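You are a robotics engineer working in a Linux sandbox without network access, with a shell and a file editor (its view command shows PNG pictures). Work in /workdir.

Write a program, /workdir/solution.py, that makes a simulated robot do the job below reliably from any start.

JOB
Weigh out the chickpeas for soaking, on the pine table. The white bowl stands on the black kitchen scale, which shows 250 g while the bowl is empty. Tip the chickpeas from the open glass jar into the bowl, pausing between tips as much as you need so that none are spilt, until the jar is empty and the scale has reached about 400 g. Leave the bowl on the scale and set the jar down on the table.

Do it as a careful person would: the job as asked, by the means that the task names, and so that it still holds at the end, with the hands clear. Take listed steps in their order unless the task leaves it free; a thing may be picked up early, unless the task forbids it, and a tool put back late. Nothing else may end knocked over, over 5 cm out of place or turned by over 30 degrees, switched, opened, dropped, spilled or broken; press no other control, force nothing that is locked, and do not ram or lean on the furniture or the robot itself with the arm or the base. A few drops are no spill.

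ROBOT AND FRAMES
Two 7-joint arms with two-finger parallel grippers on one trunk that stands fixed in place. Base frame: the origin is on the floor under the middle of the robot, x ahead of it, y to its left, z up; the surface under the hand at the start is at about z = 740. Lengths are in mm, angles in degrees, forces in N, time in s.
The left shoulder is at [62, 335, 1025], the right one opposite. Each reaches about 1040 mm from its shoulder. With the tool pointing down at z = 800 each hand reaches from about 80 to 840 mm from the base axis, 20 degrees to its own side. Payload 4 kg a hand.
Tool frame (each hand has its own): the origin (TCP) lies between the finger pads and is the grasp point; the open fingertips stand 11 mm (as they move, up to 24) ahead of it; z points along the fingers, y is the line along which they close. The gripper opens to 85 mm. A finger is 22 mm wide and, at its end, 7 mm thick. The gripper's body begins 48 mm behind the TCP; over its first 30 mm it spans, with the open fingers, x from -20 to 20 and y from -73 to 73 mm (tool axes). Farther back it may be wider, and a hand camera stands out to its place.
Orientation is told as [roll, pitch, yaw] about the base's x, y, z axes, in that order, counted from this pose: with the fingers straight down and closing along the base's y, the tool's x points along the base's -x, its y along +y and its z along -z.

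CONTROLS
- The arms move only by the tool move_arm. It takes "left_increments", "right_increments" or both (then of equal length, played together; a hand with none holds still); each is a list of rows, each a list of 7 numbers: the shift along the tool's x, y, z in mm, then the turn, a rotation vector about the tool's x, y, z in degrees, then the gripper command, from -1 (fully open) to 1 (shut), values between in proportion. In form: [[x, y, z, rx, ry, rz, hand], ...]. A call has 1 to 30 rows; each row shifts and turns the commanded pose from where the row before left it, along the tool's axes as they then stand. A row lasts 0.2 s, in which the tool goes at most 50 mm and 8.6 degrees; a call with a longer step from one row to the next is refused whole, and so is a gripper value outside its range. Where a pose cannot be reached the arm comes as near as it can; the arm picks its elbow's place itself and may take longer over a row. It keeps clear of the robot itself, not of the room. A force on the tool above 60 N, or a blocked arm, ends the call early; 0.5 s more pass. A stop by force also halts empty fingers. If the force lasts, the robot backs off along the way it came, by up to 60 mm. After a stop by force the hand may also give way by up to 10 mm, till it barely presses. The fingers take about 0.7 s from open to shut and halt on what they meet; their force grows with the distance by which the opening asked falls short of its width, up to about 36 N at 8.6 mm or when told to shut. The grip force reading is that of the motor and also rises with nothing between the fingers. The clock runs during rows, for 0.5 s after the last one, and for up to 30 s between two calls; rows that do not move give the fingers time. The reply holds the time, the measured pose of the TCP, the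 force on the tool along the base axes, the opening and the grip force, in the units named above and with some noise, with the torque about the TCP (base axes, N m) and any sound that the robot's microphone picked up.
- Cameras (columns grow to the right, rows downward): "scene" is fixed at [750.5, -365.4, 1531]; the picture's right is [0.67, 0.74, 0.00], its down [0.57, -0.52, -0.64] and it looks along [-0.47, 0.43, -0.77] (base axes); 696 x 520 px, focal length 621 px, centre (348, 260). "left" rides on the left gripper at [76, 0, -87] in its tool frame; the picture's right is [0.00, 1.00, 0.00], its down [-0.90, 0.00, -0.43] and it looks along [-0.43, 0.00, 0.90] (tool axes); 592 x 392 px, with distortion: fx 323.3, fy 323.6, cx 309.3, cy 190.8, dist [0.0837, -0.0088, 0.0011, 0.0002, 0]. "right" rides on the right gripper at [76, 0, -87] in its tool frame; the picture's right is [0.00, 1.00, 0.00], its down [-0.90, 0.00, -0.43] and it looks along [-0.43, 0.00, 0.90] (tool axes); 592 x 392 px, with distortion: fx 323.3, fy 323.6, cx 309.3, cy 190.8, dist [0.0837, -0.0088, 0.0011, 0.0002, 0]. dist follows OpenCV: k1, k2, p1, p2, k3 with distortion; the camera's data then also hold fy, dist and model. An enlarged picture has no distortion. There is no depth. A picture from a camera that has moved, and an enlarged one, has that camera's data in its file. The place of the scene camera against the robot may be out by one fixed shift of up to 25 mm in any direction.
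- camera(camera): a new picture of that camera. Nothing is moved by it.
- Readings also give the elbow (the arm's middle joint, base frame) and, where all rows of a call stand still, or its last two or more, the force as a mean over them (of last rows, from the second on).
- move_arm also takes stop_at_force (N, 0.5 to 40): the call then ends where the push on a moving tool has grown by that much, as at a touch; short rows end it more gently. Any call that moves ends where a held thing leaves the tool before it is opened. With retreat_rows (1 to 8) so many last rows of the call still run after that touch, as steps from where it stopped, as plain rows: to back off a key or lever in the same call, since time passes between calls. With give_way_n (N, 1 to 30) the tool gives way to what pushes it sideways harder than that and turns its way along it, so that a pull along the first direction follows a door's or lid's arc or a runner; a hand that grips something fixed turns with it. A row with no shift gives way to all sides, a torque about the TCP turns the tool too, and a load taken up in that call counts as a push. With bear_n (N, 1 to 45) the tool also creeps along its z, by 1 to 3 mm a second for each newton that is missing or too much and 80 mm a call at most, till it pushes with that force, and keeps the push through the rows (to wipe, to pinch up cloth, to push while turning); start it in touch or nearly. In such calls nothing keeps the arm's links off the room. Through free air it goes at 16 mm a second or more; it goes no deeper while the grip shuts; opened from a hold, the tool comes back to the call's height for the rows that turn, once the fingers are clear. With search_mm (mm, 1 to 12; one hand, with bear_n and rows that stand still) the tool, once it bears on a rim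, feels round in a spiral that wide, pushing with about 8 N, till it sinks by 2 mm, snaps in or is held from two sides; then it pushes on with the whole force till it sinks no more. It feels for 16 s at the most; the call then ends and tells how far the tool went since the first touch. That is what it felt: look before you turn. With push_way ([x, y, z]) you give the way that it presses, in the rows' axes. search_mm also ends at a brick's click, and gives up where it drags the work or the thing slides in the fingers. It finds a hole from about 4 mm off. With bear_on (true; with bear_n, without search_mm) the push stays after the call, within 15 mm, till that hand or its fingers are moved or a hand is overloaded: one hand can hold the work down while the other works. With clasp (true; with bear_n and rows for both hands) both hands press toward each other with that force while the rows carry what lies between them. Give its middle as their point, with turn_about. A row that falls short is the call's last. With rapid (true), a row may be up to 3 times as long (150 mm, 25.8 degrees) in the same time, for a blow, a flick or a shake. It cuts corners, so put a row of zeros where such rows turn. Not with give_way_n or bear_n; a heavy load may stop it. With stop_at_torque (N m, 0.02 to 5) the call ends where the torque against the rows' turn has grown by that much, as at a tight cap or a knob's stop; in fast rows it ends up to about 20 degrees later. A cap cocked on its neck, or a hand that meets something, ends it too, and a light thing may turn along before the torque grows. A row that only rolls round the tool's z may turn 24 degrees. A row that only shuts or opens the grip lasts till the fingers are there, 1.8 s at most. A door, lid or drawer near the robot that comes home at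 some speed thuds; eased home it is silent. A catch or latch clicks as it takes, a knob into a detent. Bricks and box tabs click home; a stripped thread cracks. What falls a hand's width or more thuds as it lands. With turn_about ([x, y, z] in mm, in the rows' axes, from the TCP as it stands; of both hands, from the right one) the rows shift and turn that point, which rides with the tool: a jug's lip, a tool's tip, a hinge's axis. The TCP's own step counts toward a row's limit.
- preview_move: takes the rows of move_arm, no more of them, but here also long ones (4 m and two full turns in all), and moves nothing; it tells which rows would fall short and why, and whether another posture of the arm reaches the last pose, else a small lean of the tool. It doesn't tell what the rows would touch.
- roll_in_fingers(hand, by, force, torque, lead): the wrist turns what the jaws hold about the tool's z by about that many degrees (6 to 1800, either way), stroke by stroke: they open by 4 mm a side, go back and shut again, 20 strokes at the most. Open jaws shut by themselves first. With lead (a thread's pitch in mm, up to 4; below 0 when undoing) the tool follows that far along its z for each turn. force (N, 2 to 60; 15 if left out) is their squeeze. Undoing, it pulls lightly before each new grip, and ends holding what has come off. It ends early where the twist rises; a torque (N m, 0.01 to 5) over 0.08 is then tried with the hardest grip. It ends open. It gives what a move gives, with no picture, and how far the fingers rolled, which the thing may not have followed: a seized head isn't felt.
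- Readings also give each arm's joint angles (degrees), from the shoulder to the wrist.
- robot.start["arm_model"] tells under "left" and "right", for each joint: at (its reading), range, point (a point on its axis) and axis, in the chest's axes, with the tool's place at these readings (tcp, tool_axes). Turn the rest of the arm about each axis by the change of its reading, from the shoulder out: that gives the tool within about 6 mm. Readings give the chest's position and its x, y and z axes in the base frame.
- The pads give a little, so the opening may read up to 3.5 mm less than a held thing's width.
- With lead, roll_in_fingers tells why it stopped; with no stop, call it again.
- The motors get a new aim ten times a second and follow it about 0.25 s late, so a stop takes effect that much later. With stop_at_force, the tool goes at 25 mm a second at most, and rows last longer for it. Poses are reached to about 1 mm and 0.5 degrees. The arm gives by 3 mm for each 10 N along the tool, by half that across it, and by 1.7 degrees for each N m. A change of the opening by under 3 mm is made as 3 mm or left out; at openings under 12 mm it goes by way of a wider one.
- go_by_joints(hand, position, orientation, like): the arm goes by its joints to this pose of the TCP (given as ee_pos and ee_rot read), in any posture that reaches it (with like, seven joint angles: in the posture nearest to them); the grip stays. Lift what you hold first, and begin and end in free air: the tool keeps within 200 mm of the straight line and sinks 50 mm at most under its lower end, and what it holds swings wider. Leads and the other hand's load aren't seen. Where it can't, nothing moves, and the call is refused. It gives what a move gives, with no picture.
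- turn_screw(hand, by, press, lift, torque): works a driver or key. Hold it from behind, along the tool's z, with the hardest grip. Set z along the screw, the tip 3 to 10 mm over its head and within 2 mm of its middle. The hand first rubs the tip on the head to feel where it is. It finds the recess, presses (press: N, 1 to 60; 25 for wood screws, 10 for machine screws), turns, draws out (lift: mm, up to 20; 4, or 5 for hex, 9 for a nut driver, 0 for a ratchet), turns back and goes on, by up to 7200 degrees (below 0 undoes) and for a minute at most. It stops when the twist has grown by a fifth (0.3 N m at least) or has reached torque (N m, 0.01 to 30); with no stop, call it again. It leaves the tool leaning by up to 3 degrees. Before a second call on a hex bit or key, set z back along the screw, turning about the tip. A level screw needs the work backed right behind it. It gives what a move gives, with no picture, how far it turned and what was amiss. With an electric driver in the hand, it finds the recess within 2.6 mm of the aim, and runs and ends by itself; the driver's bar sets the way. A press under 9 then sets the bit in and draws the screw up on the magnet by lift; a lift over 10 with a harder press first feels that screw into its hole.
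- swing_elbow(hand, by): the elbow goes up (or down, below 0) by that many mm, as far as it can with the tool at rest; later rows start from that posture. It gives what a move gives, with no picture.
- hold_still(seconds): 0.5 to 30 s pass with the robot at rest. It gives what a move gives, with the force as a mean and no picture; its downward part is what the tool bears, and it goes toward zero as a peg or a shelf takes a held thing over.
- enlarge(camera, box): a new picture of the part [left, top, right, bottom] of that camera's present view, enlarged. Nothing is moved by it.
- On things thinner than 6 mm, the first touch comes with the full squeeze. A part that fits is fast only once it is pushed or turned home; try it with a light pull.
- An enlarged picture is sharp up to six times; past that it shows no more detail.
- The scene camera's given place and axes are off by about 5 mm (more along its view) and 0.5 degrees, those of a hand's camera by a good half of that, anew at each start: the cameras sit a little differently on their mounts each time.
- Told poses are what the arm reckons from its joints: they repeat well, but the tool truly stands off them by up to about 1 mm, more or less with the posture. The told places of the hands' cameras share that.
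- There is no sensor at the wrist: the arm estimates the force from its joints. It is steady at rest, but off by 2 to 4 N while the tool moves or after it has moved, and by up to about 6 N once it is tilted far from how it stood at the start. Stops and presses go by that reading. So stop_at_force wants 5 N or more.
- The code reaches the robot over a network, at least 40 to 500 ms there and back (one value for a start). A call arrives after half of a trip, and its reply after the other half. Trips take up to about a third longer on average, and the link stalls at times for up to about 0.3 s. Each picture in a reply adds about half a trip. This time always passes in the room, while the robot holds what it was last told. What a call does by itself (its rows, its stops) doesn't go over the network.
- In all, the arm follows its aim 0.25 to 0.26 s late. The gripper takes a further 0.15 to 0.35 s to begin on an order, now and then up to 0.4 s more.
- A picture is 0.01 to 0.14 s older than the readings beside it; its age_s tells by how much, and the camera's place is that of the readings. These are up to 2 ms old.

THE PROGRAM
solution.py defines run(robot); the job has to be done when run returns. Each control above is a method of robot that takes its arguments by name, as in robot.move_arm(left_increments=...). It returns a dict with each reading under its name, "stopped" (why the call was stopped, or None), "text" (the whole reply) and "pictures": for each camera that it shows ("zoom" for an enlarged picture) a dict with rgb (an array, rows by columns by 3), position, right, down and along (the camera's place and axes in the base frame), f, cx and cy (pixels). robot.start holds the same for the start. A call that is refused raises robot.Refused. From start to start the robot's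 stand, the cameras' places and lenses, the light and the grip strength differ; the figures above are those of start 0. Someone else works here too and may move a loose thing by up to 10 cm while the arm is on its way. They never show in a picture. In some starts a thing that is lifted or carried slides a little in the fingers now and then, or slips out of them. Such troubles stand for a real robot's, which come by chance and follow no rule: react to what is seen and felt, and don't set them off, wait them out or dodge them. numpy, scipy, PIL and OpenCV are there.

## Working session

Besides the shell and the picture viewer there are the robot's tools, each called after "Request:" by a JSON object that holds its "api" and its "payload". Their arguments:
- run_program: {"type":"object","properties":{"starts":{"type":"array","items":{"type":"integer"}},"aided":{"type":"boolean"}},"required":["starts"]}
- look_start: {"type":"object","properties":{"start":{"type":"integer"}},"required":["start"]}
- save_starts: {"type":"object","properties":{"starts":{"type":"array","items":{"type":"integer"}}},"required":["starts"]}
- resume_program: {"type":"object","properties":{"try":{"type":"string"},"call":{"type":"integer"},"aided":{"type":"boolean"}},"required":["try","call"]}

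Start 0 reads:
time_s: 0.0
left_ee_pos: [452.7, 81.4, 1083.0]
left_ee_rot: [0.0, 0.0, 0.0]
left_wrist_force: [0.0, 0.0, 0.0]
left_moment: [0.0, 0.0, 0.0]
left_finger_gap: 85.2
left_grasp_force: 0.0
left_joint angles: [19.8, 22.4, -19.5, 73.0, 7.3, 85.8, 141.6]
left_elbow: [211.0, 281.9, 1415.3]
right_ee_pos: [381.1, -258.2, 1144.9]
right_ee_rot: [0.0, -0.1, -0.1]
right_wrist_force: [0.0, 0.0, 0.0]
right_moment: [0.0, 0.0, 0.0]
right_finger_gap: 85.2
right_grasp_force: 0.1
right_joint angles: [122.5, -28.0, 73.2, 88.0, 27.2, 99.5, 133.5]
right_elbow: [172.1, -486.8, 1399.1]
chest position: [-0.1, 0.1, 1024.6]
chest axes: [[1.0, -0.0002, 0.0], [0.0002, 1.0, 0.0], [0.0, 0.0, 1.0]]
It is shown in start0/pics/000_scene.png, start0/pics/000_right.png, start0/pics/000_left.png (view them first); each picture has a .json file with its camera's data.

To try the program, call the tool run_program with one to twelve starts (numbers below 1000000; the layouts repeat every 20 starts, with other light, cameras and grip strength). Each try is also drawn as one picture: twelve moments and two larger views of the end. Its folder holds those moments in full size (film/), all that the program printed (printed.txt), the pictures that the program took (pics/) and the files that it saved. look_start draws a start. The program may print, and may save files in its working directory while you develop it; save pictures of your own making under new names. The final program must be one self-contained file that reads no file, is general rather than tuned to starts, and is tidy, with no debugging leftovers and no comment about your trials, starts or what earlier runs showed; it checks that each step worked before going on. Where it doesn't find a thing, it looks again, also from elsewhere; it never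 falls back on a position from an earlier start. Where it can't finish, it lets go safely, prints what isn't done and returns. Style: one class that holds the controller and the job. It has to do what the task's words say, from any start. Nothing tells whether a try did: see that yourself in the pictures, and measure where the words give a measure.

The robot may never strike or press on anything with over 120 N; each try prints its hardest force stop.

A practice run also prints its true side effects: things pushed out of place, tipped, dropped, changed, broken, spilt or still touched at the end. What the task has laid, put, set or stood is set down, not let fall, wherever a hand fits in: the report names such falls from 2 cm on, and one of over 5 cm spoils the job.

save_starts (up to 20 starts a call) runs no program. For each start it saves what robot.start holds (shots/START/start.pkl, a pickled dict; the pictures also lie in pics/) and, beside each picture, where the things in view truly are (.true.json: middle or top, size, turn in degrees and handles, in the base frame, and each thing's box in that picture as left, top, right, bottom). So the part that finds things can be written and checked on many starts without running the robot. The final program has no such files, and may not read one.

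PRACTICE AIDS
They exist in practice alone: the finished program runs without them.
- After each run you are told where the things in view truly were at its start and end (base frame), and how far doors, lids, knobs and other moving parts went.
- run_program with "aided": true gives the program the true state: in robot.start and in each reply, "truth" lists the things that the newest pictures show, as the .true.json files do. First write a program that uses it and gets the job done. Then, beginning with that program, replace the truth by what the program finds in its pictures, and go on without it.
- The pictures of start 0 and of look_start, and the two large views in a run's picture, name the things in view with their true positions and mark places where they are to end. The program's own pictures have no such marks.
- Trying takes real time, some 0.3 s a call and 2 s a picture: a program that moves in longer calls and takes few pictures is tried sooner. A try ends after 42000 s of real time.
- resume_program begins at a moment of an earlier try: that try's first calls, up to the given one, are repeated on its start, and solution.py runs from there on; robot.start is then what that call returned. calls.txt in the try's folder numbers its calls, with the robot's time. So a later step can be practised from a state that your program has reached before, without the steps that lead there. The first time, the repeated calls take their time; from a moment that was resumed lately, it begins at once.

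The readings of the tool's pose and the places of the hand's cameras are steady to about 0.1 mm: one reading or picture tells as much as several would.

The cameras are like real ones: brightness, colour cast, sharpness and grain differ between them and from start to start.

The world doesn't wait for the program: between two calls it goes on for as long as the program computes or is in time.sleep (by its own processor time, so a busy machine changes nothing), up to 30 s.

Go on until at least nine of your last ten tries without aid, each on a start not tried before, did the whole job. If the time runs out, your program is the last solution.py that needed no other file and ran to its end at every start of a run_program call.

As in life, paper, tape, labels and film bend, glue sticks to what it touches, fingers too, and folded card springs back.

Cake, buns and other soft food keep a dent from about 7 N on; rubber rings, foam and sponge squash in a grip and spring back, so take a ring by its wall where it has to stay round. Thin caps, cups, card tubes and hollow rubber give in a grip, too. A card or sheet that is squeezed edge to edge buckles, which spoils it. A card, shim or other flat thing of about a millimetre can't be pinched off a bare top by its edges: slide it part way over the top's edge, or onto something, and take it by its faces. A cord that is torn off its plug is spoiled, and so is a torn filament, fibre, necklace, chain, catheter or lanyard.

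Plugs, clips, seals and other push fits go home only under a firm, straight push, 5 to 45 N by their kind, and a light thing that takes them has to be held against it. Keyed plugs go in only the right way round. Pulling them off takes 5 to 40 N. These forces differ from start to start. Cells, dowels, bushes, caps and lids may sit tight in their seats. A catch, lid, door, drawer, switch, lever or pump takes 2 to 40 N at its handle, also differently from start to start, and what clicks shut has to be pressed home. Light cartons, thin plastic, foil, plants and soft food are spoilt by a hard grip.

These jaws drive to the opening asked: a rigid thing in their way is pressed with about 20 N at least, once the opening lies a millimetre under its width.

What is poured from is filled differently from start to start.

```bash
cd /workdir; ls -laR . | head -50; for f in start0/pics/*.json; do echo $f; cat $f; echo; done; nproc; python3 -c "import cv2, scipy, numpy, sys; print(cv2.__version__, scipy.__version__, numpy.__version__, sys.version)"
```

```text
.:
total 16
drwxr-xr-x  4 agent agent 4096 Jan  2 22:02 .
drwxr-xr-x 22 root  root  4096 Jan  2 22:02 ..
drwxr-xr-x  2 agent agent 4096 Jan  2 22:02 pics
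drwxr-xr-x  3 agent agent 4096 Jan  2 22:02 start0

./pics:
total 8
drwxr-xr-x 2 agent agent 4096 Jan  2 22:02 .
drwxr-xr-x 4 agent agent 4096 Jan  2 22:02 ..

./start0:
total 12
drwxr-xr-x 3 agent agent 4096 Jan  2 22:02 .
drwxr-xr-x 4 agent agent 4096 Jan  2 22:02 ..
drwxr-xr-x 2 agent agent 4096 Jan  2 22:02 pics

./start0/pics:
total 1220
drwxr-xr-x 2 agent agent   4096 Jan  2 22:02 .
drwxr-xr-x 3 agent agent   4096 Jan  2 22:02 ..
-rw-r--r-- 1 agent agent    269 Jan  1  1970 000_left.json
-rw-r--r-- 1 agent agent 330529 Jan  1  1970 000_left.png
-rw-r--r-- 1 agent agent    274 Jan  1  1970 000_right.json
-rw-r--r-- 1 agent agent 354682 Jan  1  1970 000_right.png
-rw-r--r-- 1 agent agent    194 Jan  1  1970 000_scene.json
-rw-r--r-- 1 agent agent 538200 Jan  1  1970 000_scene.png
start0/pics/000_left.json
{"position": [375.4, 80.8, 1169.9], "right": [-0.0004, 1.0, -0.0013], "down": [0.903, 0.0009, 0.4297], "along": [0.4297, -0.001, -0.903], "f": 323.3, "cx": 309.3, "cy": 190.8, "fy": 323.6, "dist": [0.0837, -0.0088, 0.0011, 0.0002, 0], "model": "radial", "age_s": 0.042}
start0/pics/000_right.json
{"position": [303.6, -259.2, 1232.1], "right": [0.0006, 1.0, -0.0001], "down": [0.9024, -0.0006, 0.4311], "along": [0.4311, -0.0004, -0.9024], "f": 323.3, "cx": 309.3, "cy": 190.8, "fy": 323.6, "dist": [0.0837, -0.0088, 0.0011, 0.0002, 0], "model": "radial", "age_s": 0.029}
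start0/pics/000_scene.json
{"position": [750.5, -365.4, 1531.0], "right": [0.67, 0.7424, 0.0], "down": [0.5726, -0.5167, -0.6365], "along": [-0.4726, 0.4265, -0.7712], "f": 620.8, "cx": 348.0, "cy": 260.0, "age_s": 0.024}
2
4.12.0 1.16.1 2.3.5 3.13.15 (main, Aug  5 2026, 12:25:43) [GCC 15.3.0]
```

View /workdir/start0/pics/000_scene.png

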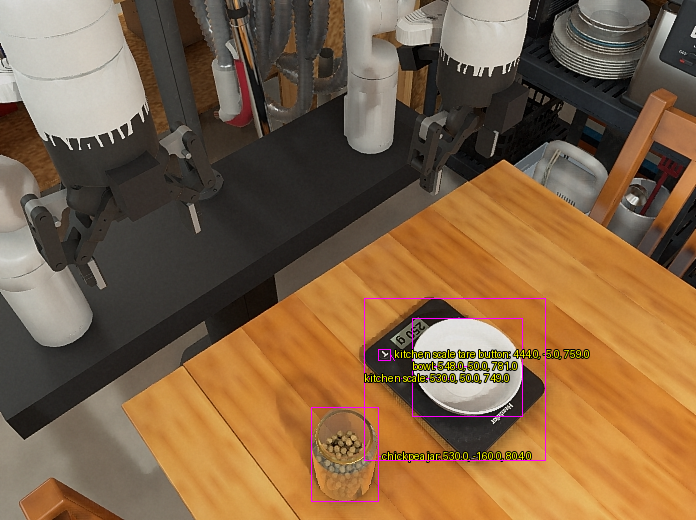

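View /workdir/start0/pics/000_left.png

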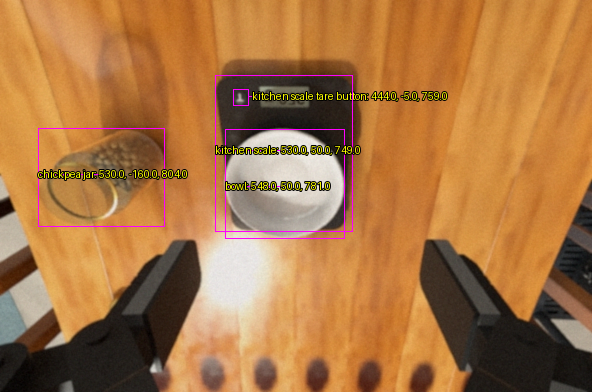

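View /workdir/start0/pics/000_right.png

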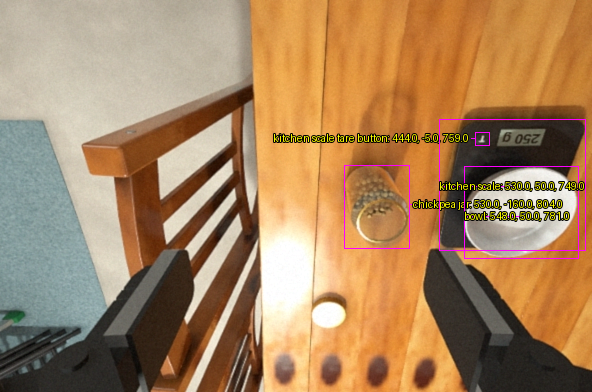

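Request:
{"api": "save_starts", "payload": {"starts": [0,1,2,3,4,5,6,7,8,9,10,11,12,13,14,15,16,17,18,19]}}

```text
shots/0: start.pkl, pics/000_scene.true.json, pics/000_right.true.json, pics/000_left.true.json
shots/1: start.pkl, pics/000_scene.true.json, pics/000_right.true.json, pics/000_left.true.json
shots/2: start.pkl, pics/000_scene.true.json, pics/000_right.true.json, pics/000_left.true.json
shots/3: start.pkl, pics/000_scene.true.json, pics/000_right.true.json, pics/000_left.true.json
shots/4: start.pkl, pics/000_scene.true.json, pics/000_right.true.json, pics/000_left.true.json
shots/5: start.pkl, pics/000_scene.true.json, pics/000_right.true.json, pics/000_left.true.json
shots/6: start.pkl, pics/000_scene.true.json, pics/000_right.true.json, pics/000_left.true.json
shots/7: start.pkl, pics/000_scene.true.json, pics/000_right.true.json, pics/000_left.true.json
shots/8: start.pkl, pics/000_scene.true.json, pics/000_right.true.json, pics/000_left.true.json
shots/9: start.pkl, pics/000_scene.true.json, pics/000_right.true.json, pics/000_left.true.json
shots/10: start.pkl, pics/000_scene.true.json, pics/000_right.true.json, pics/000_left.true.json
shots/11: start.pkl, pics/000_scene.true.json, pics/000_right.true.json, pics/000_left.true.json
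shots/12: start.pkl, pics/000_scene.true.json, pics/000_right.true.json, pics/000_left.true.json
shots/13: start.pkl, pics/000_scene.true.json, pics/000_right.true.json, pics/000_left.true.json
shots/14: start.pkl, pics/000_scene.true.json, pics/000_right.true.json, pics/000_left.true.json
shots/15: start.pkl, pics/000_scene.true.json, pics/000_right.true.json, pics/000_left.true.json
shots/16: start.pkl, pics/000_scene.true.json, pics/000_right.true.json, pics/000_left.true.json
shots/17: start.pkl, pics/000_scene.true.json, pics/000_right.true.json, pics/000_left.true.json
shots/18: start.pkl, pics/000_scene.true.json, pics/000_right.true.json, pics/000_left.true.json
shots/19: start.pkl, pics/000_scene.true.json, pics/000_right.true.json, pics/000_left.true.json
```

```bash
cd /workdir; ls -R shots/0; cat shots/0/pics/000_scene.true.json; echo; cat shots/0/pics/000_right.true.json; python3 -c "
import pickle
d=pickle.load(open('shots/0/start.pkl','rb'))
for k,v in d.items():
    if k=='pictures':
        for c,p in v.items(): print(c,{a:(b if a!='rgb' else b.shape) for a,b in p.items()})
    else: print(k,':',v)
"
```

```text
shots/0:
pics
start.pkl

shots/0/pics:
000_left.json
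000_left.png
000_left.true.json
000_right.json
000_right.png
000_right.true.json
000_scene.json
000_scene.png
000_scene.true.json
{"time_s": 0.0, "things": [{"name": "chickpea jar", "centre": [530.0, -160.0, 804.0], "size": [80.0, 80.0, 128.0], "yaw": -90.0, "tilt": 0, "foot_top_z": [740.0, 868.0], "box": [311, 407, 378, 501]}, {"name": "bowl", "centre": [548.0, 50.0, 781.0], "size": [150.0, 146.0, 47.0], "yaw": -90.0, "tilt": 0, "foot_top_z": [758.0, 805.0], "box": [412, 318, 522, 416]}, {"name": "kitchen scale tare button", "centre": [444.0, -5.0, 759.0], "handles": [[444.0, -5.0, 761.0]], "moves": "slides", "axis": [0.0, 0.0, -1.0], "now": -0.0, "shut_open": [0.0, 2.0], "box": [378, 349, 390, 360]}, {"name": "kitchen scale", "centre": [530.0, 50.0, 749.0], "size": [170.0, 220.0, 18.0], "yaw": -90.0, "tilt": 0, "foot_top_z": [740.0, 758.0], "box": [364, 298, 545, 460]}]}
{"time_s": 0.0, "things": [{"name": "chickpea jar", "centre": [530.0, -160.0, 804.0], "size": [80.0, 80.0, 128.0], "yaw": -90.0, "tilt": 0, "foot_top_z": [740.0, 868.0], "box": [344, 165, 409, 248]}, {"name": "bowl", "centre": [548.0, 50.0, 781.0], "size": [150.0, 146.0, 47.0], "yaw": -90.0, "tilt": 0, "foot_top_z": [758.0, 805.0], "box": [464, 166, 578, 258]}, {"name": "kitchen scale tare button", "centre": [444.0, -5.0, 759.0], "handles": [[444.0, -5.0, 761.0]], "moves": "slides", "axis": [0.0, 0.0, -1.0], "now": -0.0, "shut_open": [0.0, 2.0], "box": [475, 132, 489, 145]}, {"name": "kitchen scale", "centre": [530.0, 50.0, 749.0], "size": [170.0, 220.0, 18.0], "yaw": -90.0, "tilt": 0, "foot_top_z": [740.0, 758.0], "box": [439, 119, 585, 250]}]}stopped : None
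text : time_s: 0.0
left_ee_pos: [452.7, 81.4, 1083.0]
left_ee_rot: [0.0, 0.0, 0.0]
left_wrist_force: [0.0, 0.0, 0.0]
left_moment: [0.0, 0.0, 0.0]
left_finger_gap: 85.2
left_grasp_force: 0.0
left_joint angles: [19.8, 22.4, -19.5, 73.0, 7.3, 85.8, 141.6]
left_elbow: [211.0, 281.9, 1415.3]
right_ee_pos: [381.1, -258.2, 1144.9]
right_ee_rot: [0.0, -0.1, -0.1]
right_wrist_force: [0.0, 0.0, 0.0]
right_moment: [0.0, 0.0, 0.0]
right_finger_gap: 85.2
right_grasp_force: 0.1
right_joint angles: [122.5, -28.0, 73.2, 88.0, 27.2, 99.5, 133.5]
right_elbow: [172.1, -486.8, 1399.1]
chest position: [-0.1, 0.1, 1024.6]
chest axes: [[1.0, -0.0002, 0.0], [0.0002, 1.0, 0.0], [0.0, 0.0, 1.0]]
time_s : 0.0
left_ee_pos : [452.7, 81.4, 1083.0]
left_ee_rot : [0.0, 0.0, 0.0]
left_wrist_force : [0.0, 0.0, 0.0]
left_moment : [0.0, 0.0, 0.0]
left_finger_gap : 85.2
left_grasp_force : 0.0
left_joint angles : [19.8, 22.4, -19.5, 73.0, 7.3, 85.8, 141.6]
left_elbow : [211.0, 281.9, 1415.3]
right_ee_pos : [381.1, -258.2, 1144.9]
right_ee_rot : [0.0, -0.1, -0.1]
right_wrist_force : [0.0, 0.0, 0.0]
right_moment : [0.0, 0.0, 0.0]
right_finger_gap : 85.2
right_grasp_force : 0.1
right_joint angles : [122.5, -28.0, 73.2, 88.0, 27.2, 99.5, 133.5]
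right_elbow : [172.1, -486.8, 1399.1]
chest position : [-0.1, 0.1, 1024.6]
chest axes : [[1.0, -0.0002, 0.0], [0.0002, 1.0, 0.0], [0.0, 0.0, 1.0]]
scene {'position': array([ 750.5, -365.4, 1531. ]), 'right': array([0.67  , 0.7424, 0.    ]), 'down': array([ 0.5726, -0.5167, -0.6365]), 'along': array([-0.4726,  0.4265, -0.7712]), 'f': 620.8, 'cx': 348.0, 'cy': 260.0, 'age_s': 0.024, 'rgb': (520, 696, 3)}
right {'position': array([ 303.6, -259.2, 1232.1]), 'right': array([ 6.e-04,  1.e+00, -1.e-04]), 'down': array([ 9.024e-01, -6.000e-04,  4.311e-01]), 'along': array([ 4.311e-01, -4.000e-04, -9.024e-01]), 'f': 323.3, 'cx': 309.3, 'cy': 190.8, 'fy': 323.6, 'dist': array([ 0.0837, -0.0088,  0.0011,  0.0002,  0.    ]), 'model': 'radial', 'age_s': 0.029, 'rgb': (392, 592, 3)}
left {'position': array([ 375.4,   80.8, 1169.9]), 'right': array([-4.0e-04,  1.0e+00, -1.3e-03]), 'down': array([9.030e-01, 9.000e-04, 4.297e-01]), 'along': array([ 0.4297, -0.001 , -0.903 ]), 'f': 323.3, 'cx': 309.3, 'cy': 190.8, 'fy': 323.6, 'dist': array([ 0.0837, -0.0088,  0.0011,  0.0002,  0.    ]), 'model': 'radial', 'age_s': 0.042, 'rgb': (392, 592, 3)}
arm_model : {'left': {'at': [19.79, 22.41, -19.46, 73.0, 7.3, 85.77, 141.56], 'range': [[-175.0, 175.0], [-126.0, 126.0], [-175.0, 175.0], [2.0, 145.0], [-175.0, 175.0], [-117.0, 117.0], [-175.0, 175.0]], 'point': [[60.0, 330.0, -128.4], [61.8, 335.1, 0.0], [139.4, 313.9, 194.5], [211.0, 281.8, 389.8], [370.0, 147.6, 375.3], [452.6, 81.8, 367.6], [452.5, 81.6, 200.1]], 'axis': [[0.0, 0.0, -1.0], [0.3386, 0.9409, 0.0], [0.3586, -0.1291, 0.9245], [0.6091, 0.7829, -0.127], [0.7813, -0.6198, -0.0734], [0.6215, 0.7835, -0.0002], [0.0002, -0.0004, -1.0]], 'slides': [False, False, False, False, False, False, False], 'tcp': [452.6, 81.5, 58.1], 'tool_axes':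 [[-1.0, -0.0002, -0.0002], [-0.0002, 1.0, -0.0004], [0.0002, -0.0004, -1.0]]}, 'right': {'at': [122.54, -28.03, 73.23, 87.97, 27.2, 99.51, 133.47], 'range': [[-175.0, 175.0], [-126.0, 126.0], [-175.0, 175.0], [2.0, 145.0], [-175.0, 175.0], [-117.0, 117.0], [-175.0, 175.0]], 'point': [[60.0, -330.0, -128.4], [64.5, -327.1, 0.0], [123.1, -407.0, 185.7], [171.8, -486.8, 374.3], [308.8, -334.2, 411.9], [380.6, -258.3, 429.6], [380.8, -258.1, 262.1]], 'axis': [[0.0, 0.0, 1.0], [-0.843, -0.5379, 0.0], [-0.2528, 0.3962, -0.8827], [-0.6978, 0.5573, 0.45], [-0.6788, -0.7152, -0.1668], [-0.7252, 0.6885, -0.0008], [-0.0017, -0.0006, 1.0]], 'slides': [False, False, False, False, False, False, False], 'tcp': [381.0, -258.0, 120.1], 'tool_axes': [[-1.0, 0.0008, -0.0017], [0.0008, 1.0, 0.0006], [0.0017, 0.0006, -1.0]]}}
```

```bash
cd /workdir; python3 -c "
import pickle,json,numpy as np,cv2
for s in range(20):
    d=pickle.load(open(f'shots/{s}/start.pkl','rb'))
    T={}
    for c in ['scene','left','right']:
        for t in json.load(open(f'shots/{s}/pics/000_{c}.true.json'))['things']: T[t['name']]=t
    print(s,d['left_ee_pos'],d['left_ee_rot'],d['right_ee_pos'],d['right_ee_rot'],d['chest position'],d['pictures']['scene']['position'],d['pictures']['scene']['along'],d['pictures']['scene']['f'],d['pictures']['left']['f'],d['pictures']['left']['rgb'].shape)
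    for n,t in T.items():
        if 'size' in t: print('    ',n,t['centre'],t['size'],t['yaw'],t['foot_top_z'])
for c in ['scene','left','right']:
    ims=[pickle.load(open(f'shots/{s}/start.pkl','rb'))['pictures'][c]['rgb'] for s in range(20)]
    ims=[cv2.resize(i,(464,346) if c=='scene' else (464,307),interpolation=cv2.INTER_AREA) for i in ims]
    for k,i in enumerate(ims): cv2.putText(i,str(k),(5,25),0,0.9,(255,0,255),2)
    m=np.vstack([np.hstack(ims[r*4:r*4+4]) for r in range(5)])
    cv2.imwrite(f'/tmp/m_{c}.png',m[...,::-1])
"
```

```text
0 [452.7, 81.4, 1083.0] [0.0, 0.0, 0.0] [381.1, -258.2, 1144.9] [0.0, -0.1, -0.1] [-0.1, 0.1, 1024.6] [ 750.5 -365.4 1531. ] [-0.4726  0.4265 -0.7712] 620.8 323.3 (392, 592, 3)
     chickpea jar [530.0, -160.0, 804.0] [80.0, 80.0, 128.0] -90.0 [740.0, 868.0]
     bowl [548.0, 50.0, 781.0] [150.0, 146.0, 47.0] -90.0 [758.0, 805.0]
     kitchen scale [530.0, 50.0, 749.0] [170.0, 220.0, 18.0] -90.0 [740.0, 758.0]
1 [423.0, 180.3, 1147.2] [0.0, 0.0, 0.0] [441.3, -130.1, 1130.4] [0.0, 0.0, 0.0] [-0.1, 0.0, 1024.8] [ 618.2 -332.  1524.2] [-0.2773  0.5384 -0.7958] 664.5 323.3 (392, 592, 3)
     chickpea jar [530.0, -60.0, 804.0] [80.0, 80.0, 128.0] -90.0 [740.0, 868.0]
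     bowl [548.0, 150.0, 781.0] [150.0, 146.0, 47.0] -90.0 [758.0, 805.0]
     kitchen scale [530.0, 150.0, 749.0] [170.0, 220.0, 18.0] -90.0 [740.0, 758.0]
2 [443.3, 120.6, 1078.1] [0.0, -0.1, -0.3] [348.8, -141.4, 1162.3] [0.0, 0.0, 0.0] [0.2, 0.1, 1024.7] [ 813.1 -132.3 1539. ] [-0.5614  0.191  -0.8052] 634.7 323.3 (392, 592, 3)
     chickpea jar [530.0, -110.0, 804.0] [80.0, 80.0, 128.0] -90.0 [740.0, 868.0]
     bowl [548.0, 100.0, 781.0] [150.0, 146.0, 47.0] -90.0 [758.0, 805.0]
     kitchen scale [530.0, 100.0, 749.0] [170.0, 220.0, 18.0] -90.0 [740.0, 758.0]
3 [367.8, 78.9, 1151.6] [0.0, 0.0, 0.0] [457.5, -354.7, 1123.5] [0.0, 0.0, 0.0] [0.2, -0.1, 1024.8] [ 572.  -312.2 1675.1] [-0.1869  0.3706 -0.9098] 688.8 323.3 (392, 592, 3)
     chickpea jar [530.0, -160.0, 804.0] [80.0, 80.0, 128.0] -90.0 [740.0, 868.0]
     bowl [548.0, 50.0, 781.0] [150.0, 146.0, 47.0] -90.0 [758.0, 805.0]
     kitchen scale [530.0, 50.0, 749.0] [170.0, 220.0, 18.0] -90.0 [740.0, 758.0]
4 [415.4, 197.3, 1157.3] [0.0, 0.0, 0.0] [421.1, -184.4, 1116.8] [0.0, 0.0, 0.0] [-0.1, -0.1, 1024.8] [1010.2  148.9 1384.2] [-0.7621 -0.1673 -0.6255] 710.9 323.3 (392, 592, 3)
     chickpea jar [530.0, -60.0, 804.0] [80.0, 80.0, 128.0] -90.0 [740.0, 868.0]
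     bowl [548.0, 150.0, 781.0] [150.0, 146.0, 47.0] -90.0 [758.0, 805.0]
     kitchen scale [530.0, 150.0, 749.0] [170.0, 220.0, 18.0] -90.0 [740.0, 758.0]
5 [365.0, 90.9, 1152.7] [0.0, 0.0, 0.0] [407.3, -213.6, 1173.5] [0.0, 0.0, 0.0] [-0.1, 0.0, 1024.8] [ 812.8 -233.6 1539.2] [-0.5411  0.2857 -0.7909] 708.0 323.3 (392, 592, 3)
     chickpea jar [530.0, -110.0, 804.0] [80.0, 80.0, 128.0] -90.0 [740.0, 868.0]
     bowl [548.0, 100.0, 781.0] [150.0, 146.0, 47.0] -90.0 [758.0, 805.0]
     kitchen scale [530.0, 100.0, 749.0] [170.0, 220.0, 18.0] -90.0 [740.0, 758.0]
6 [371.2, 60.4, 1132.7] [0.0, 0.0, 0.0] [384.0, -253.8, 1120.3] [0.0, 0.0, -0.1] [0.0, 0.1, 1024.7] [ 846.5  272.7 1436.9] [-0.5678 -0.4737 -0.6732] 675.8 323.3 (392, 592, 3)
     chickpea jar [530.0, -160.0, 804.0] [80.0, 80.0, 128.0] -90.0 [740.0, 868.0]
     bowl [548.0, 50.0, 781.0] [150.0, 146.0, 47.0] -90.0 [758.0, 805.0]
     kitchen scale [530.0, 50.0, 749.0] [170.0, 220.0, 18.0] -90.0 [740.0, 758.0]
7 [403.4, 220.1, 1120.2] [0.0, 0.0, -0.1] [409.3, -209.7, 1127.8] [0.0, 0.0, 0.0] [-0.1, -0.1, 1024.8] [ 889.1 -392.6 1372.2] [-0.6423  0.5451 -0.5388] 714.3 323.3 (392, 592, 3)
     chickpea jar [530.0, -60.0, 804.0] [80.0, 80.0, 128.0] -90.0 [740.0, 868.0]
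     bowl [548.0, 150.0, 781.0] [150.0, 146.0, 47.0] -90.0 [758.0, 805.0]
     kitchen scale [530.0, 150.0, 749.0] [170.0, 220.0, 18.0] -90.0 [740.0, 758.0]
8 [420.3, 188.3, 1133.6] [0.0, -0.1, -0.1] [388.0, -246.9, 1125.8] [0.1, -0.1, -0.1] [-0.2, 0.2, 1024.7] [ 696.1   59.9 1634.7] [-0.3496 -0.0902 -0.9325] 714.3 323.3 (392, 592, 3)
     chickpea jar [530.0, -110.0, 804.0] [80.0, 80.0, 128.0] -90.0 [740.0, 868.0]
     bowl [548.0, 100.0, 781.0] [150.0, 146.0, 47.0] -90.0 [758.0, 805.0]
     kitchen scale [530.0, 100.0, 749.0] [170.0, 220.0, 18.0] -90.0 [740.0, 758.0]
9 [538.7, 73.0, 1076.1] [0.0, 0.0, 0.0] [436.4, -324.6, 1093.2] [-0.1, 0.0, 0.0] [0.1, -0.0, 1024.8] [ 946.8  -60.1 1499. ] [-0.6735 -0.0741 -0.7355] 668.5 323.3 (392, 592, 3)
     chickpea jar [530.0, -160.0, 804.0] [80.0, 80.0, 128.0] -90.0 [740.0, 868.0]
     bowl [548.0, 50.0, 781.0] [150.0, 146.0, 47.0] -90.0 [758.0, 805.0]
     kitchen scale [530.0, 50.0, 749.0] [170.0, 220.0, 18.0] -90.0 [740.0, 758.0]
10 [334.4, 171.5, 1181.3] [0.1, 0.0, -0.1] [350.0, -138.9, 1181.3] [-0.1, -0.1, 0.1] [-0.2, -0.1, 1024.8] [ 957.8 -278.9 1356.9] [-0.7427  0.4225 -0.5195] 649.2 323.3 (392, 592, 3)
     chickpea jar [530.0, -60.0, 804.0] [80.0, 80.0, 128.0] -90.0 [740.0, 868.0]
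     bowl [548.0, 150.0, 781.0] [150.0, 146.0, 47.0] -90.0 [758.0, 805.0]
11 [360.1, 109.0, 1157.3] [0.0, 0.0, 0.0] [348.7, -139.7, 1156.8] [0.0, -0.1, 0.0] [-0.1, 0.1, 1024.8] [ 951.7 -170.8 1397.2] [-0.7427  0.2441 -0.6236] 627.1 323.3 (392, 592, 3)
     chickpea jar [530.0, -110.0, 804.0] [80.0, 80.0, 128.0] -90.0 [740.0, 868.0]
     bowl [548.0, 100.0, 781.0] [150.0, 146.0, 47.0] -90.0 [758.0, 805.0]
     kitchen scale [530.0, 100.0, 749.0] [170.0, 220.0, 18.0] -90.0 [740.0, 758.0]
12 [438.9, 137.0, 1137.9] [0.0, 0.0, 0.0] [470.4, -272.9, 1097.1] [0.1, -0.1, -0.1] [-0.0, -0.2, 1025.0] [  69.5 -382.4 1467.6] [ 0.5836  0.5112 -0.631 ] 714.3 323.3 (392, 592, 3)
     chickpea jar [530.0, -160.0, 804.0] [80.0, 80.0, 128.0] -90.0 [740.0, 868.0]
     bowl [548.0, 50.0, 781.0] [150.0, 146.0, 47.0] -90.0 [758.0, 805.0]
     kitchen scale [530.0, 50.0, 749.0] [170.0, 220.0, 18.0] -90.0 [740.0, 758.0]
13 [435.3, 146.9, 1129.5] [0.0, 0.0, -0.1] [412.3, -203.1, 1106.7] [0.0, 0.0, 0.0] [0.0, 0.1, 1024.9] [ 898.5  -96.9 1521.1] [-0.6458  0.1349 -0.7515] 660.3 323.3 (392, 592, 3)
     chickpea jar [530.0, -60.0, 804.0] [80.0, 80.0, 128.0] -90.0 [740.0, 868.0]
     bowl [548.0, 150.0, 781.0] [150.0, 146.0, 47.0] -90.0 [758.0, 805.0]
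     kitchen scale [530.0, 150.0, 749.0] [170.0, 220.0, 18.0] -90.0 [740.0, 758.0]
14 [356.9, 118.7, 1162.4] [0.0, 0.0, 0.0] [332.2, -176.9, 1179.3] [0.0, 0.0, 0.0] [0.2, 0.0, 1024.9] [ 545.5 -579.9 1382.7] [-0.1761  0.8157 -0.551 ] 681.8 323.3 (392, 592, 3)
     chickpea jar [530.0, -110.0, 804.0] [80.0, 80.0, 128.0] -90.0 [740.0, 868.0]
     bowl [548.0, 100.0, 781.0] [150.0, 146.0, 47.0] -90.0 [758.0, 805.0]
     kitchen scale [530.0, 100.0, 749.0] [170.0, 220.0, 18.0] -90.0 [740.0, 758.0]
15 [425.5, 174.7, 1107.8] [-0.1, -0.1, 0.0] [460.5, -288.4, 1104.8] [0.0, -0.1, 0.0] [-0.3, 0.2, 1024.9] [ 985.4 -140.6 1460.2] [-0.7397  0.0978 -0.6658] 666.3 323.3 (392, 592, 3)
     chickpea jar [530.0, -110.0, 804.0] [80.0, 80.0, 128.0] -90.0 [740.0, 868.0]
     bowl [548.0, 100.0, 781.0] [150.0, 146.0, 47.0] -90.0 [758.0, 805.0]
     kitchen scale [530.0, 100.0, 749.0] [170.0, 220.0, 18.0] -90.0 [740.0, 758.0]
16 [442.2, 126.0, 1083.0] [0.0, 0.0, 0.0] [476.7, -261.6, 1086.4] [0.0, -0.1, -0.1] [0.0, 0.1, 1024.8] [ 945.3 -163.  1479.8] [-0.7031  0.1521 -0.6947] 659.0 323.3 (392, 592, 3)
     chickpea jar [530.0, -110.0, 804.0] [80.0, 80.0, 128.0] -90.0 [740.0, 868.0]
     bowl [548.0, 100.0, 781.0] [150.0, 146.0, 47.0] -90.0 [758.0, 805.0]
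     kitchen scale [530.0, 100.0, 749.0] [170.0, 220.0, 18.0] -90.0 [740.0, 758.0]
17 [365.7, 87.3, 1172.6] [-0.1, -0.1, 0.0] [412.8, -201.6, 1165.7] [0.1, 0.1, 0.2] [0.1, 0.0, 1024.7] [1075.9 -257.2 1777.3] [-0.6176  0.2176 -0.7558] 714.3 323.3 (392, 592, 3)
     chickpea jar [530.0, -110.0, 804.0] [80.0, 80.0, 128.0] -90.0 [740.0, 868.0]
     bowl [548.0, 100.0, 781.0] [150.0, 146.0, 47.0] -90.0 [758.0, 805.0]
18 [440.2, 134.0, 1096.4] [0.0, 0.0, 0.0] [411.8, -204.4, 1104.4] [0.0, 0.0, 0.0] [-0.1, -0.1, 1024.9] [ 939.7 -291.9 1382.6] [-0.7198  0.3835 -0.5786] 667.2 323.3 (392, 592, 3)
     chickpea jar [530.0, -110.0, 804.0] [80.0, 80.0, 128.0] -90.0 [740.0, 868.0]
     bowl [548.0, 100.0, 781.0] [150.0, 146.0, 47.0] -90.0 [758.0, 805.0]
     kitchen scale [530.0, 100.0, 749.0] [170.0, 220.0, 18.0] -90.0 [740.0, 758.0]
19 [419.0, 189.3, 1144.0] [-0.1, 0.0, 0.0] [401.5, -224.7, 1127.6] [-0.1, -0.1, 0.0] [0.1, 0.1, 1024.7] [ 798.2 -226.1 1544.8] [-0.5424  0.2863 -0.7898] 647.8 323.3 (392, 592, 3)
     chickpea jar [530.0, -110.0, 804.0] [80.0, 80.0, 128.0] -90.0 [740.0, 868.0]
     bowl [548.0, 100.0, 781.0] [150.0, 146.0, 47.0] -90.0 [758.0, 805.0]
     kitchen scale [530.0, 100.0, 749.0] [170.0, 220.0, 18.0] -90.0 [740.0, 758.0]
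```

View /tmp/m_scene.png

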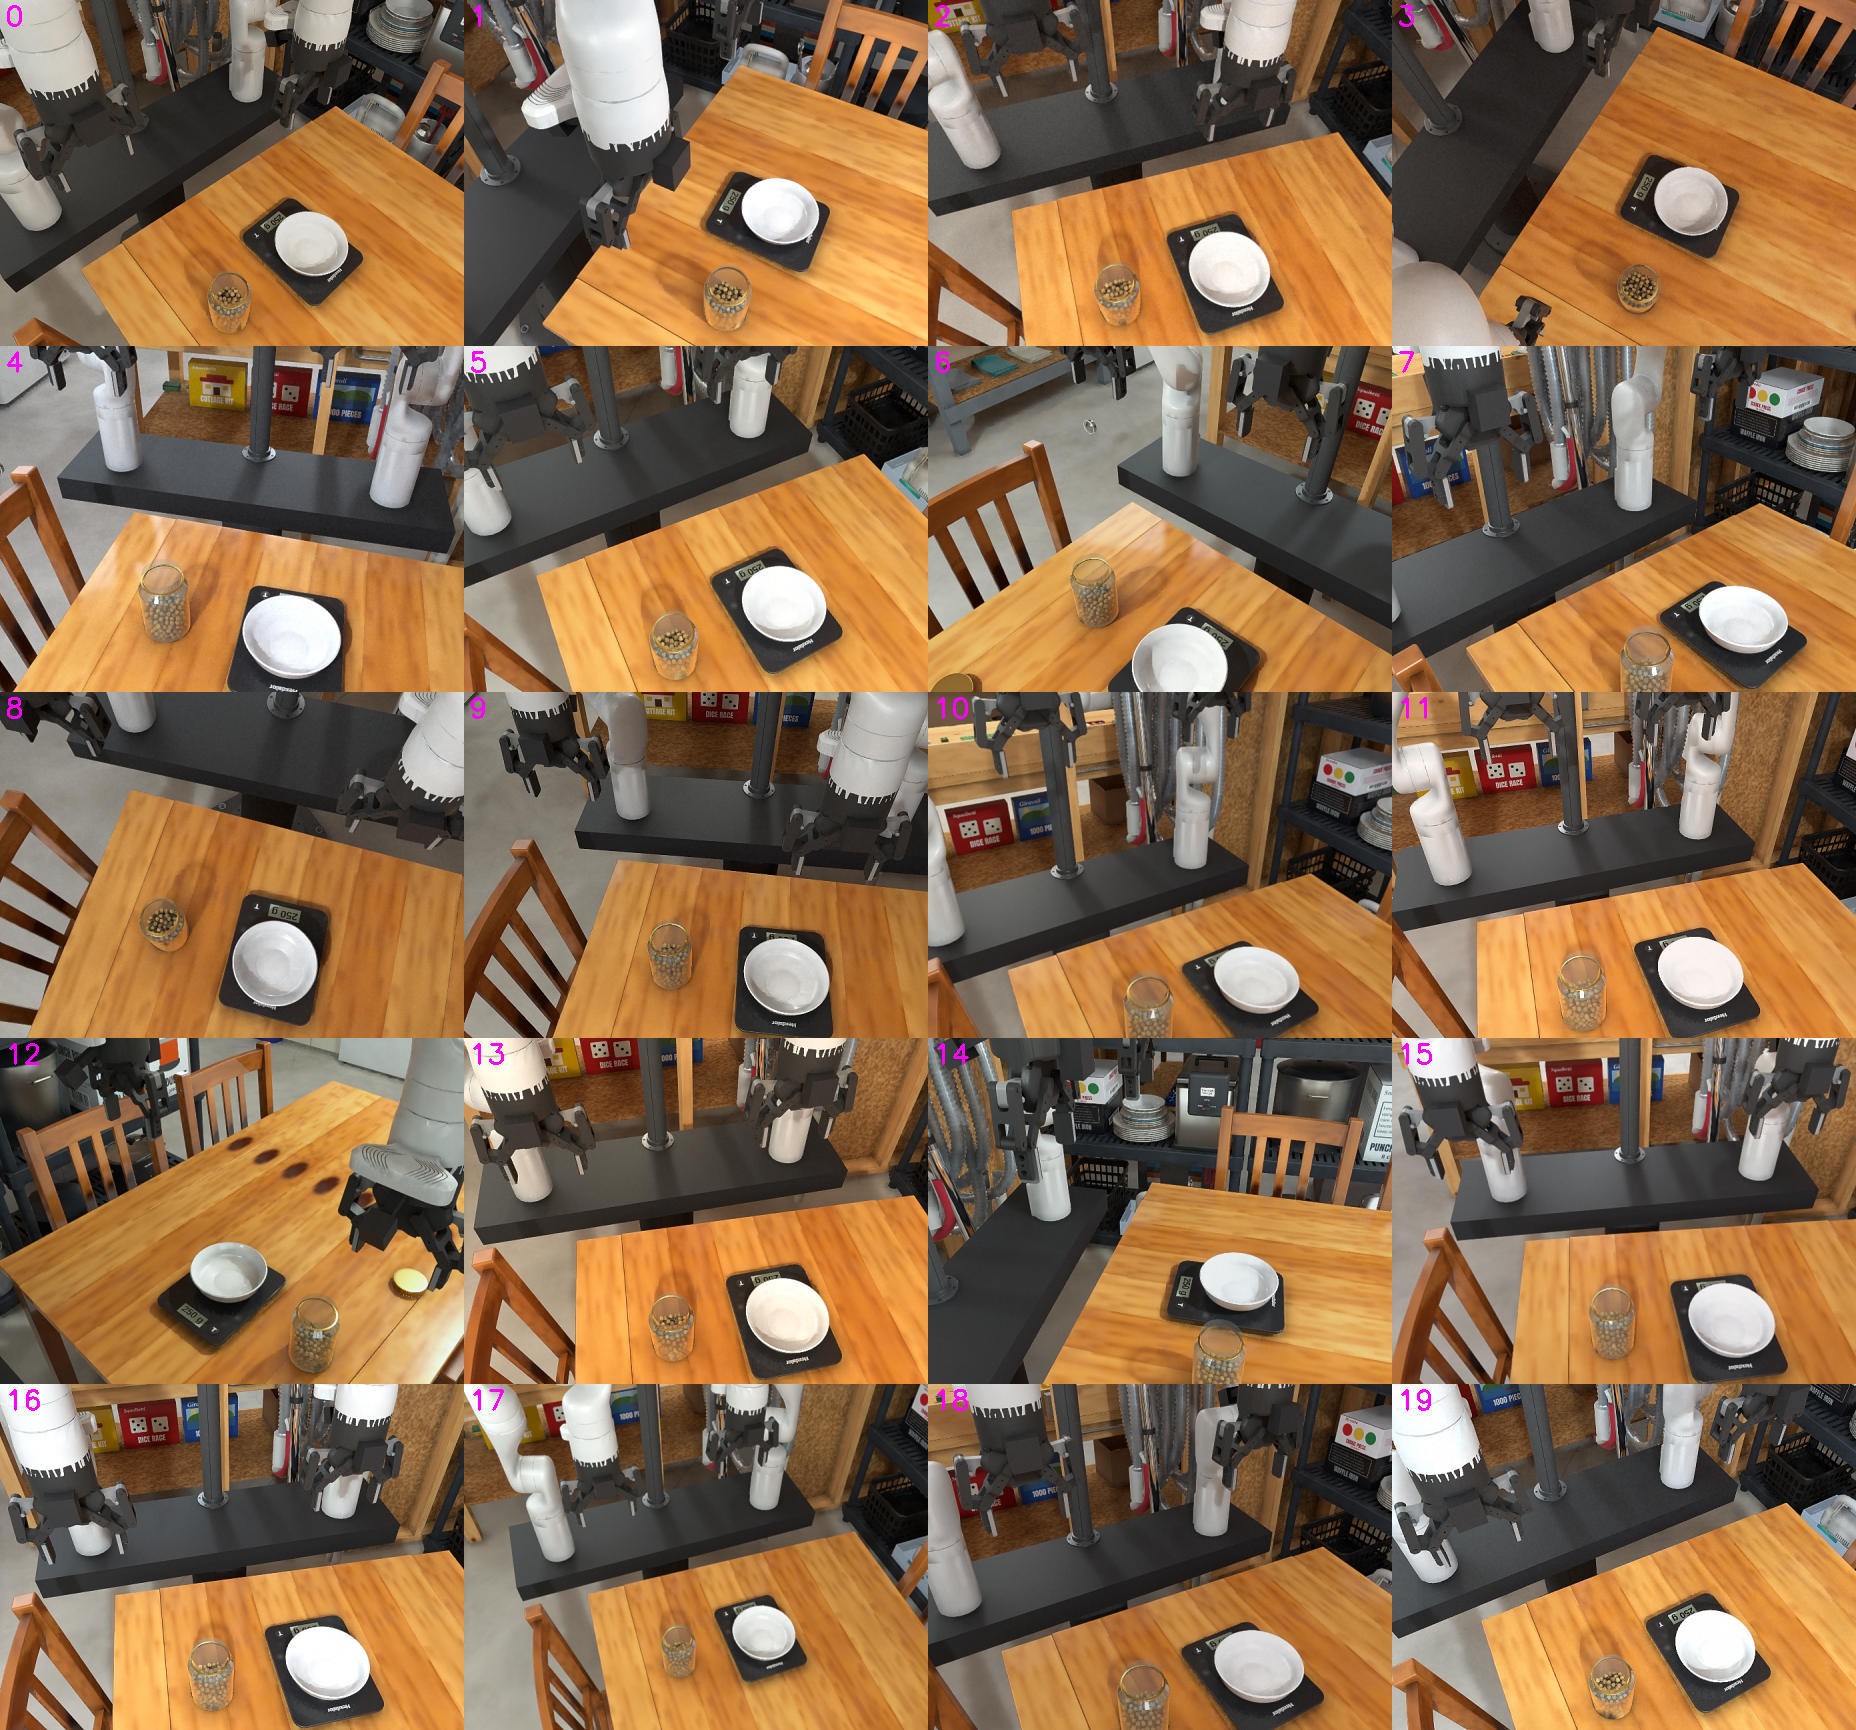

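View /tmp/m_right.png

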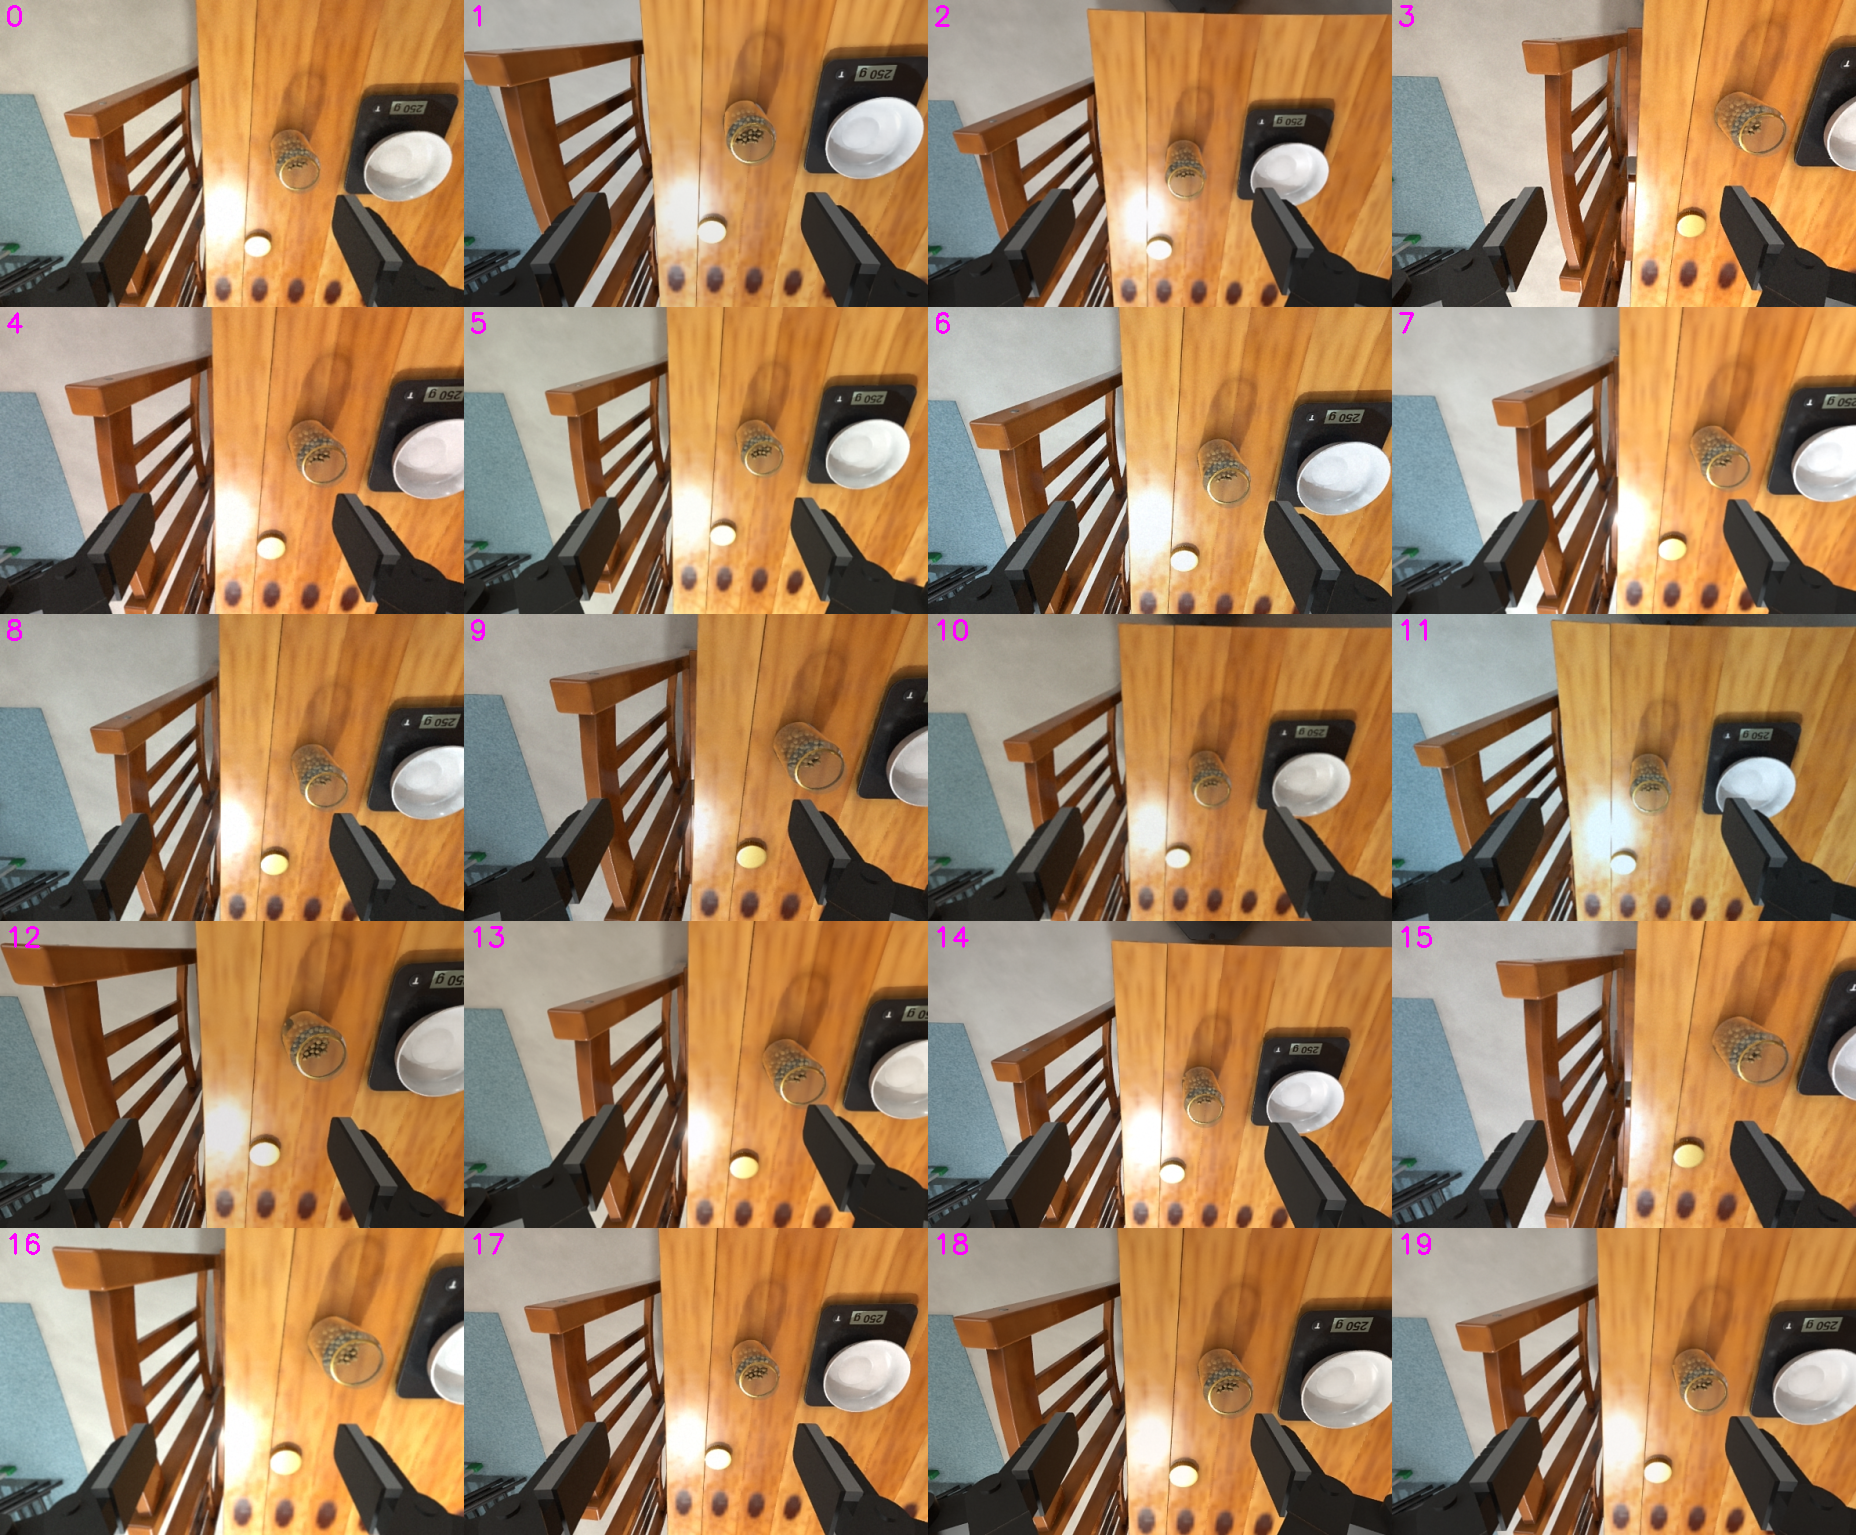

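```bash
cd /workdir; cat > solution.py <<'EOF'
import numpy as np, cv2
from scipy.spatial.transform import Rotation as Rot
R0=np.diag([-1.,1,-1])
def pose(r,h): return np.array(r[h+'_ee_pos'],float), Rot.from_euler('xyz',r[h+'_ee_rot'],degrees=True).as_matrix()@R0
def run(robot):
    r=robot.start
    print(r.get('truth'))
    for box in ([290,390,406,510],[350,290,560,470]):
        z=robot.enlarge(camera='scene',box=box); print(z['text']); print({k:(v if k!='rgb' else v.shape) for k,v in z['pictures']['zoom'].items()})
    z=robot.enlarge(camera='right',box=[320,150,440,260]); print({k:(v if k!='rgb' else v.shape) for k,v in z['pictures']['zoom'].items()})
    z=robot.enlarge(camera='left',box=[30,110,180,240])
    # right hand: look from above
    r=robot.move_arm(right_increments=[[-10,10,15,0,0,0,-1]]*10); print(r['text']); print(r['pictures'].keys())
    z=robot.enlarge(camera='right',box=[200,100,420,320])
    p=robot.preview_move(right_increments=[[0,0,0,0,60,0,-1]]); print(p)
    p=robot.preview_move(right_increments=[[0,0,0,0,-60,0,-1]]); print(p)
    p=robot.preview_move(right_increments=[[0,0,0,0,0,170,-1]]); print(p)
EOF
```

```text
(no output)
```

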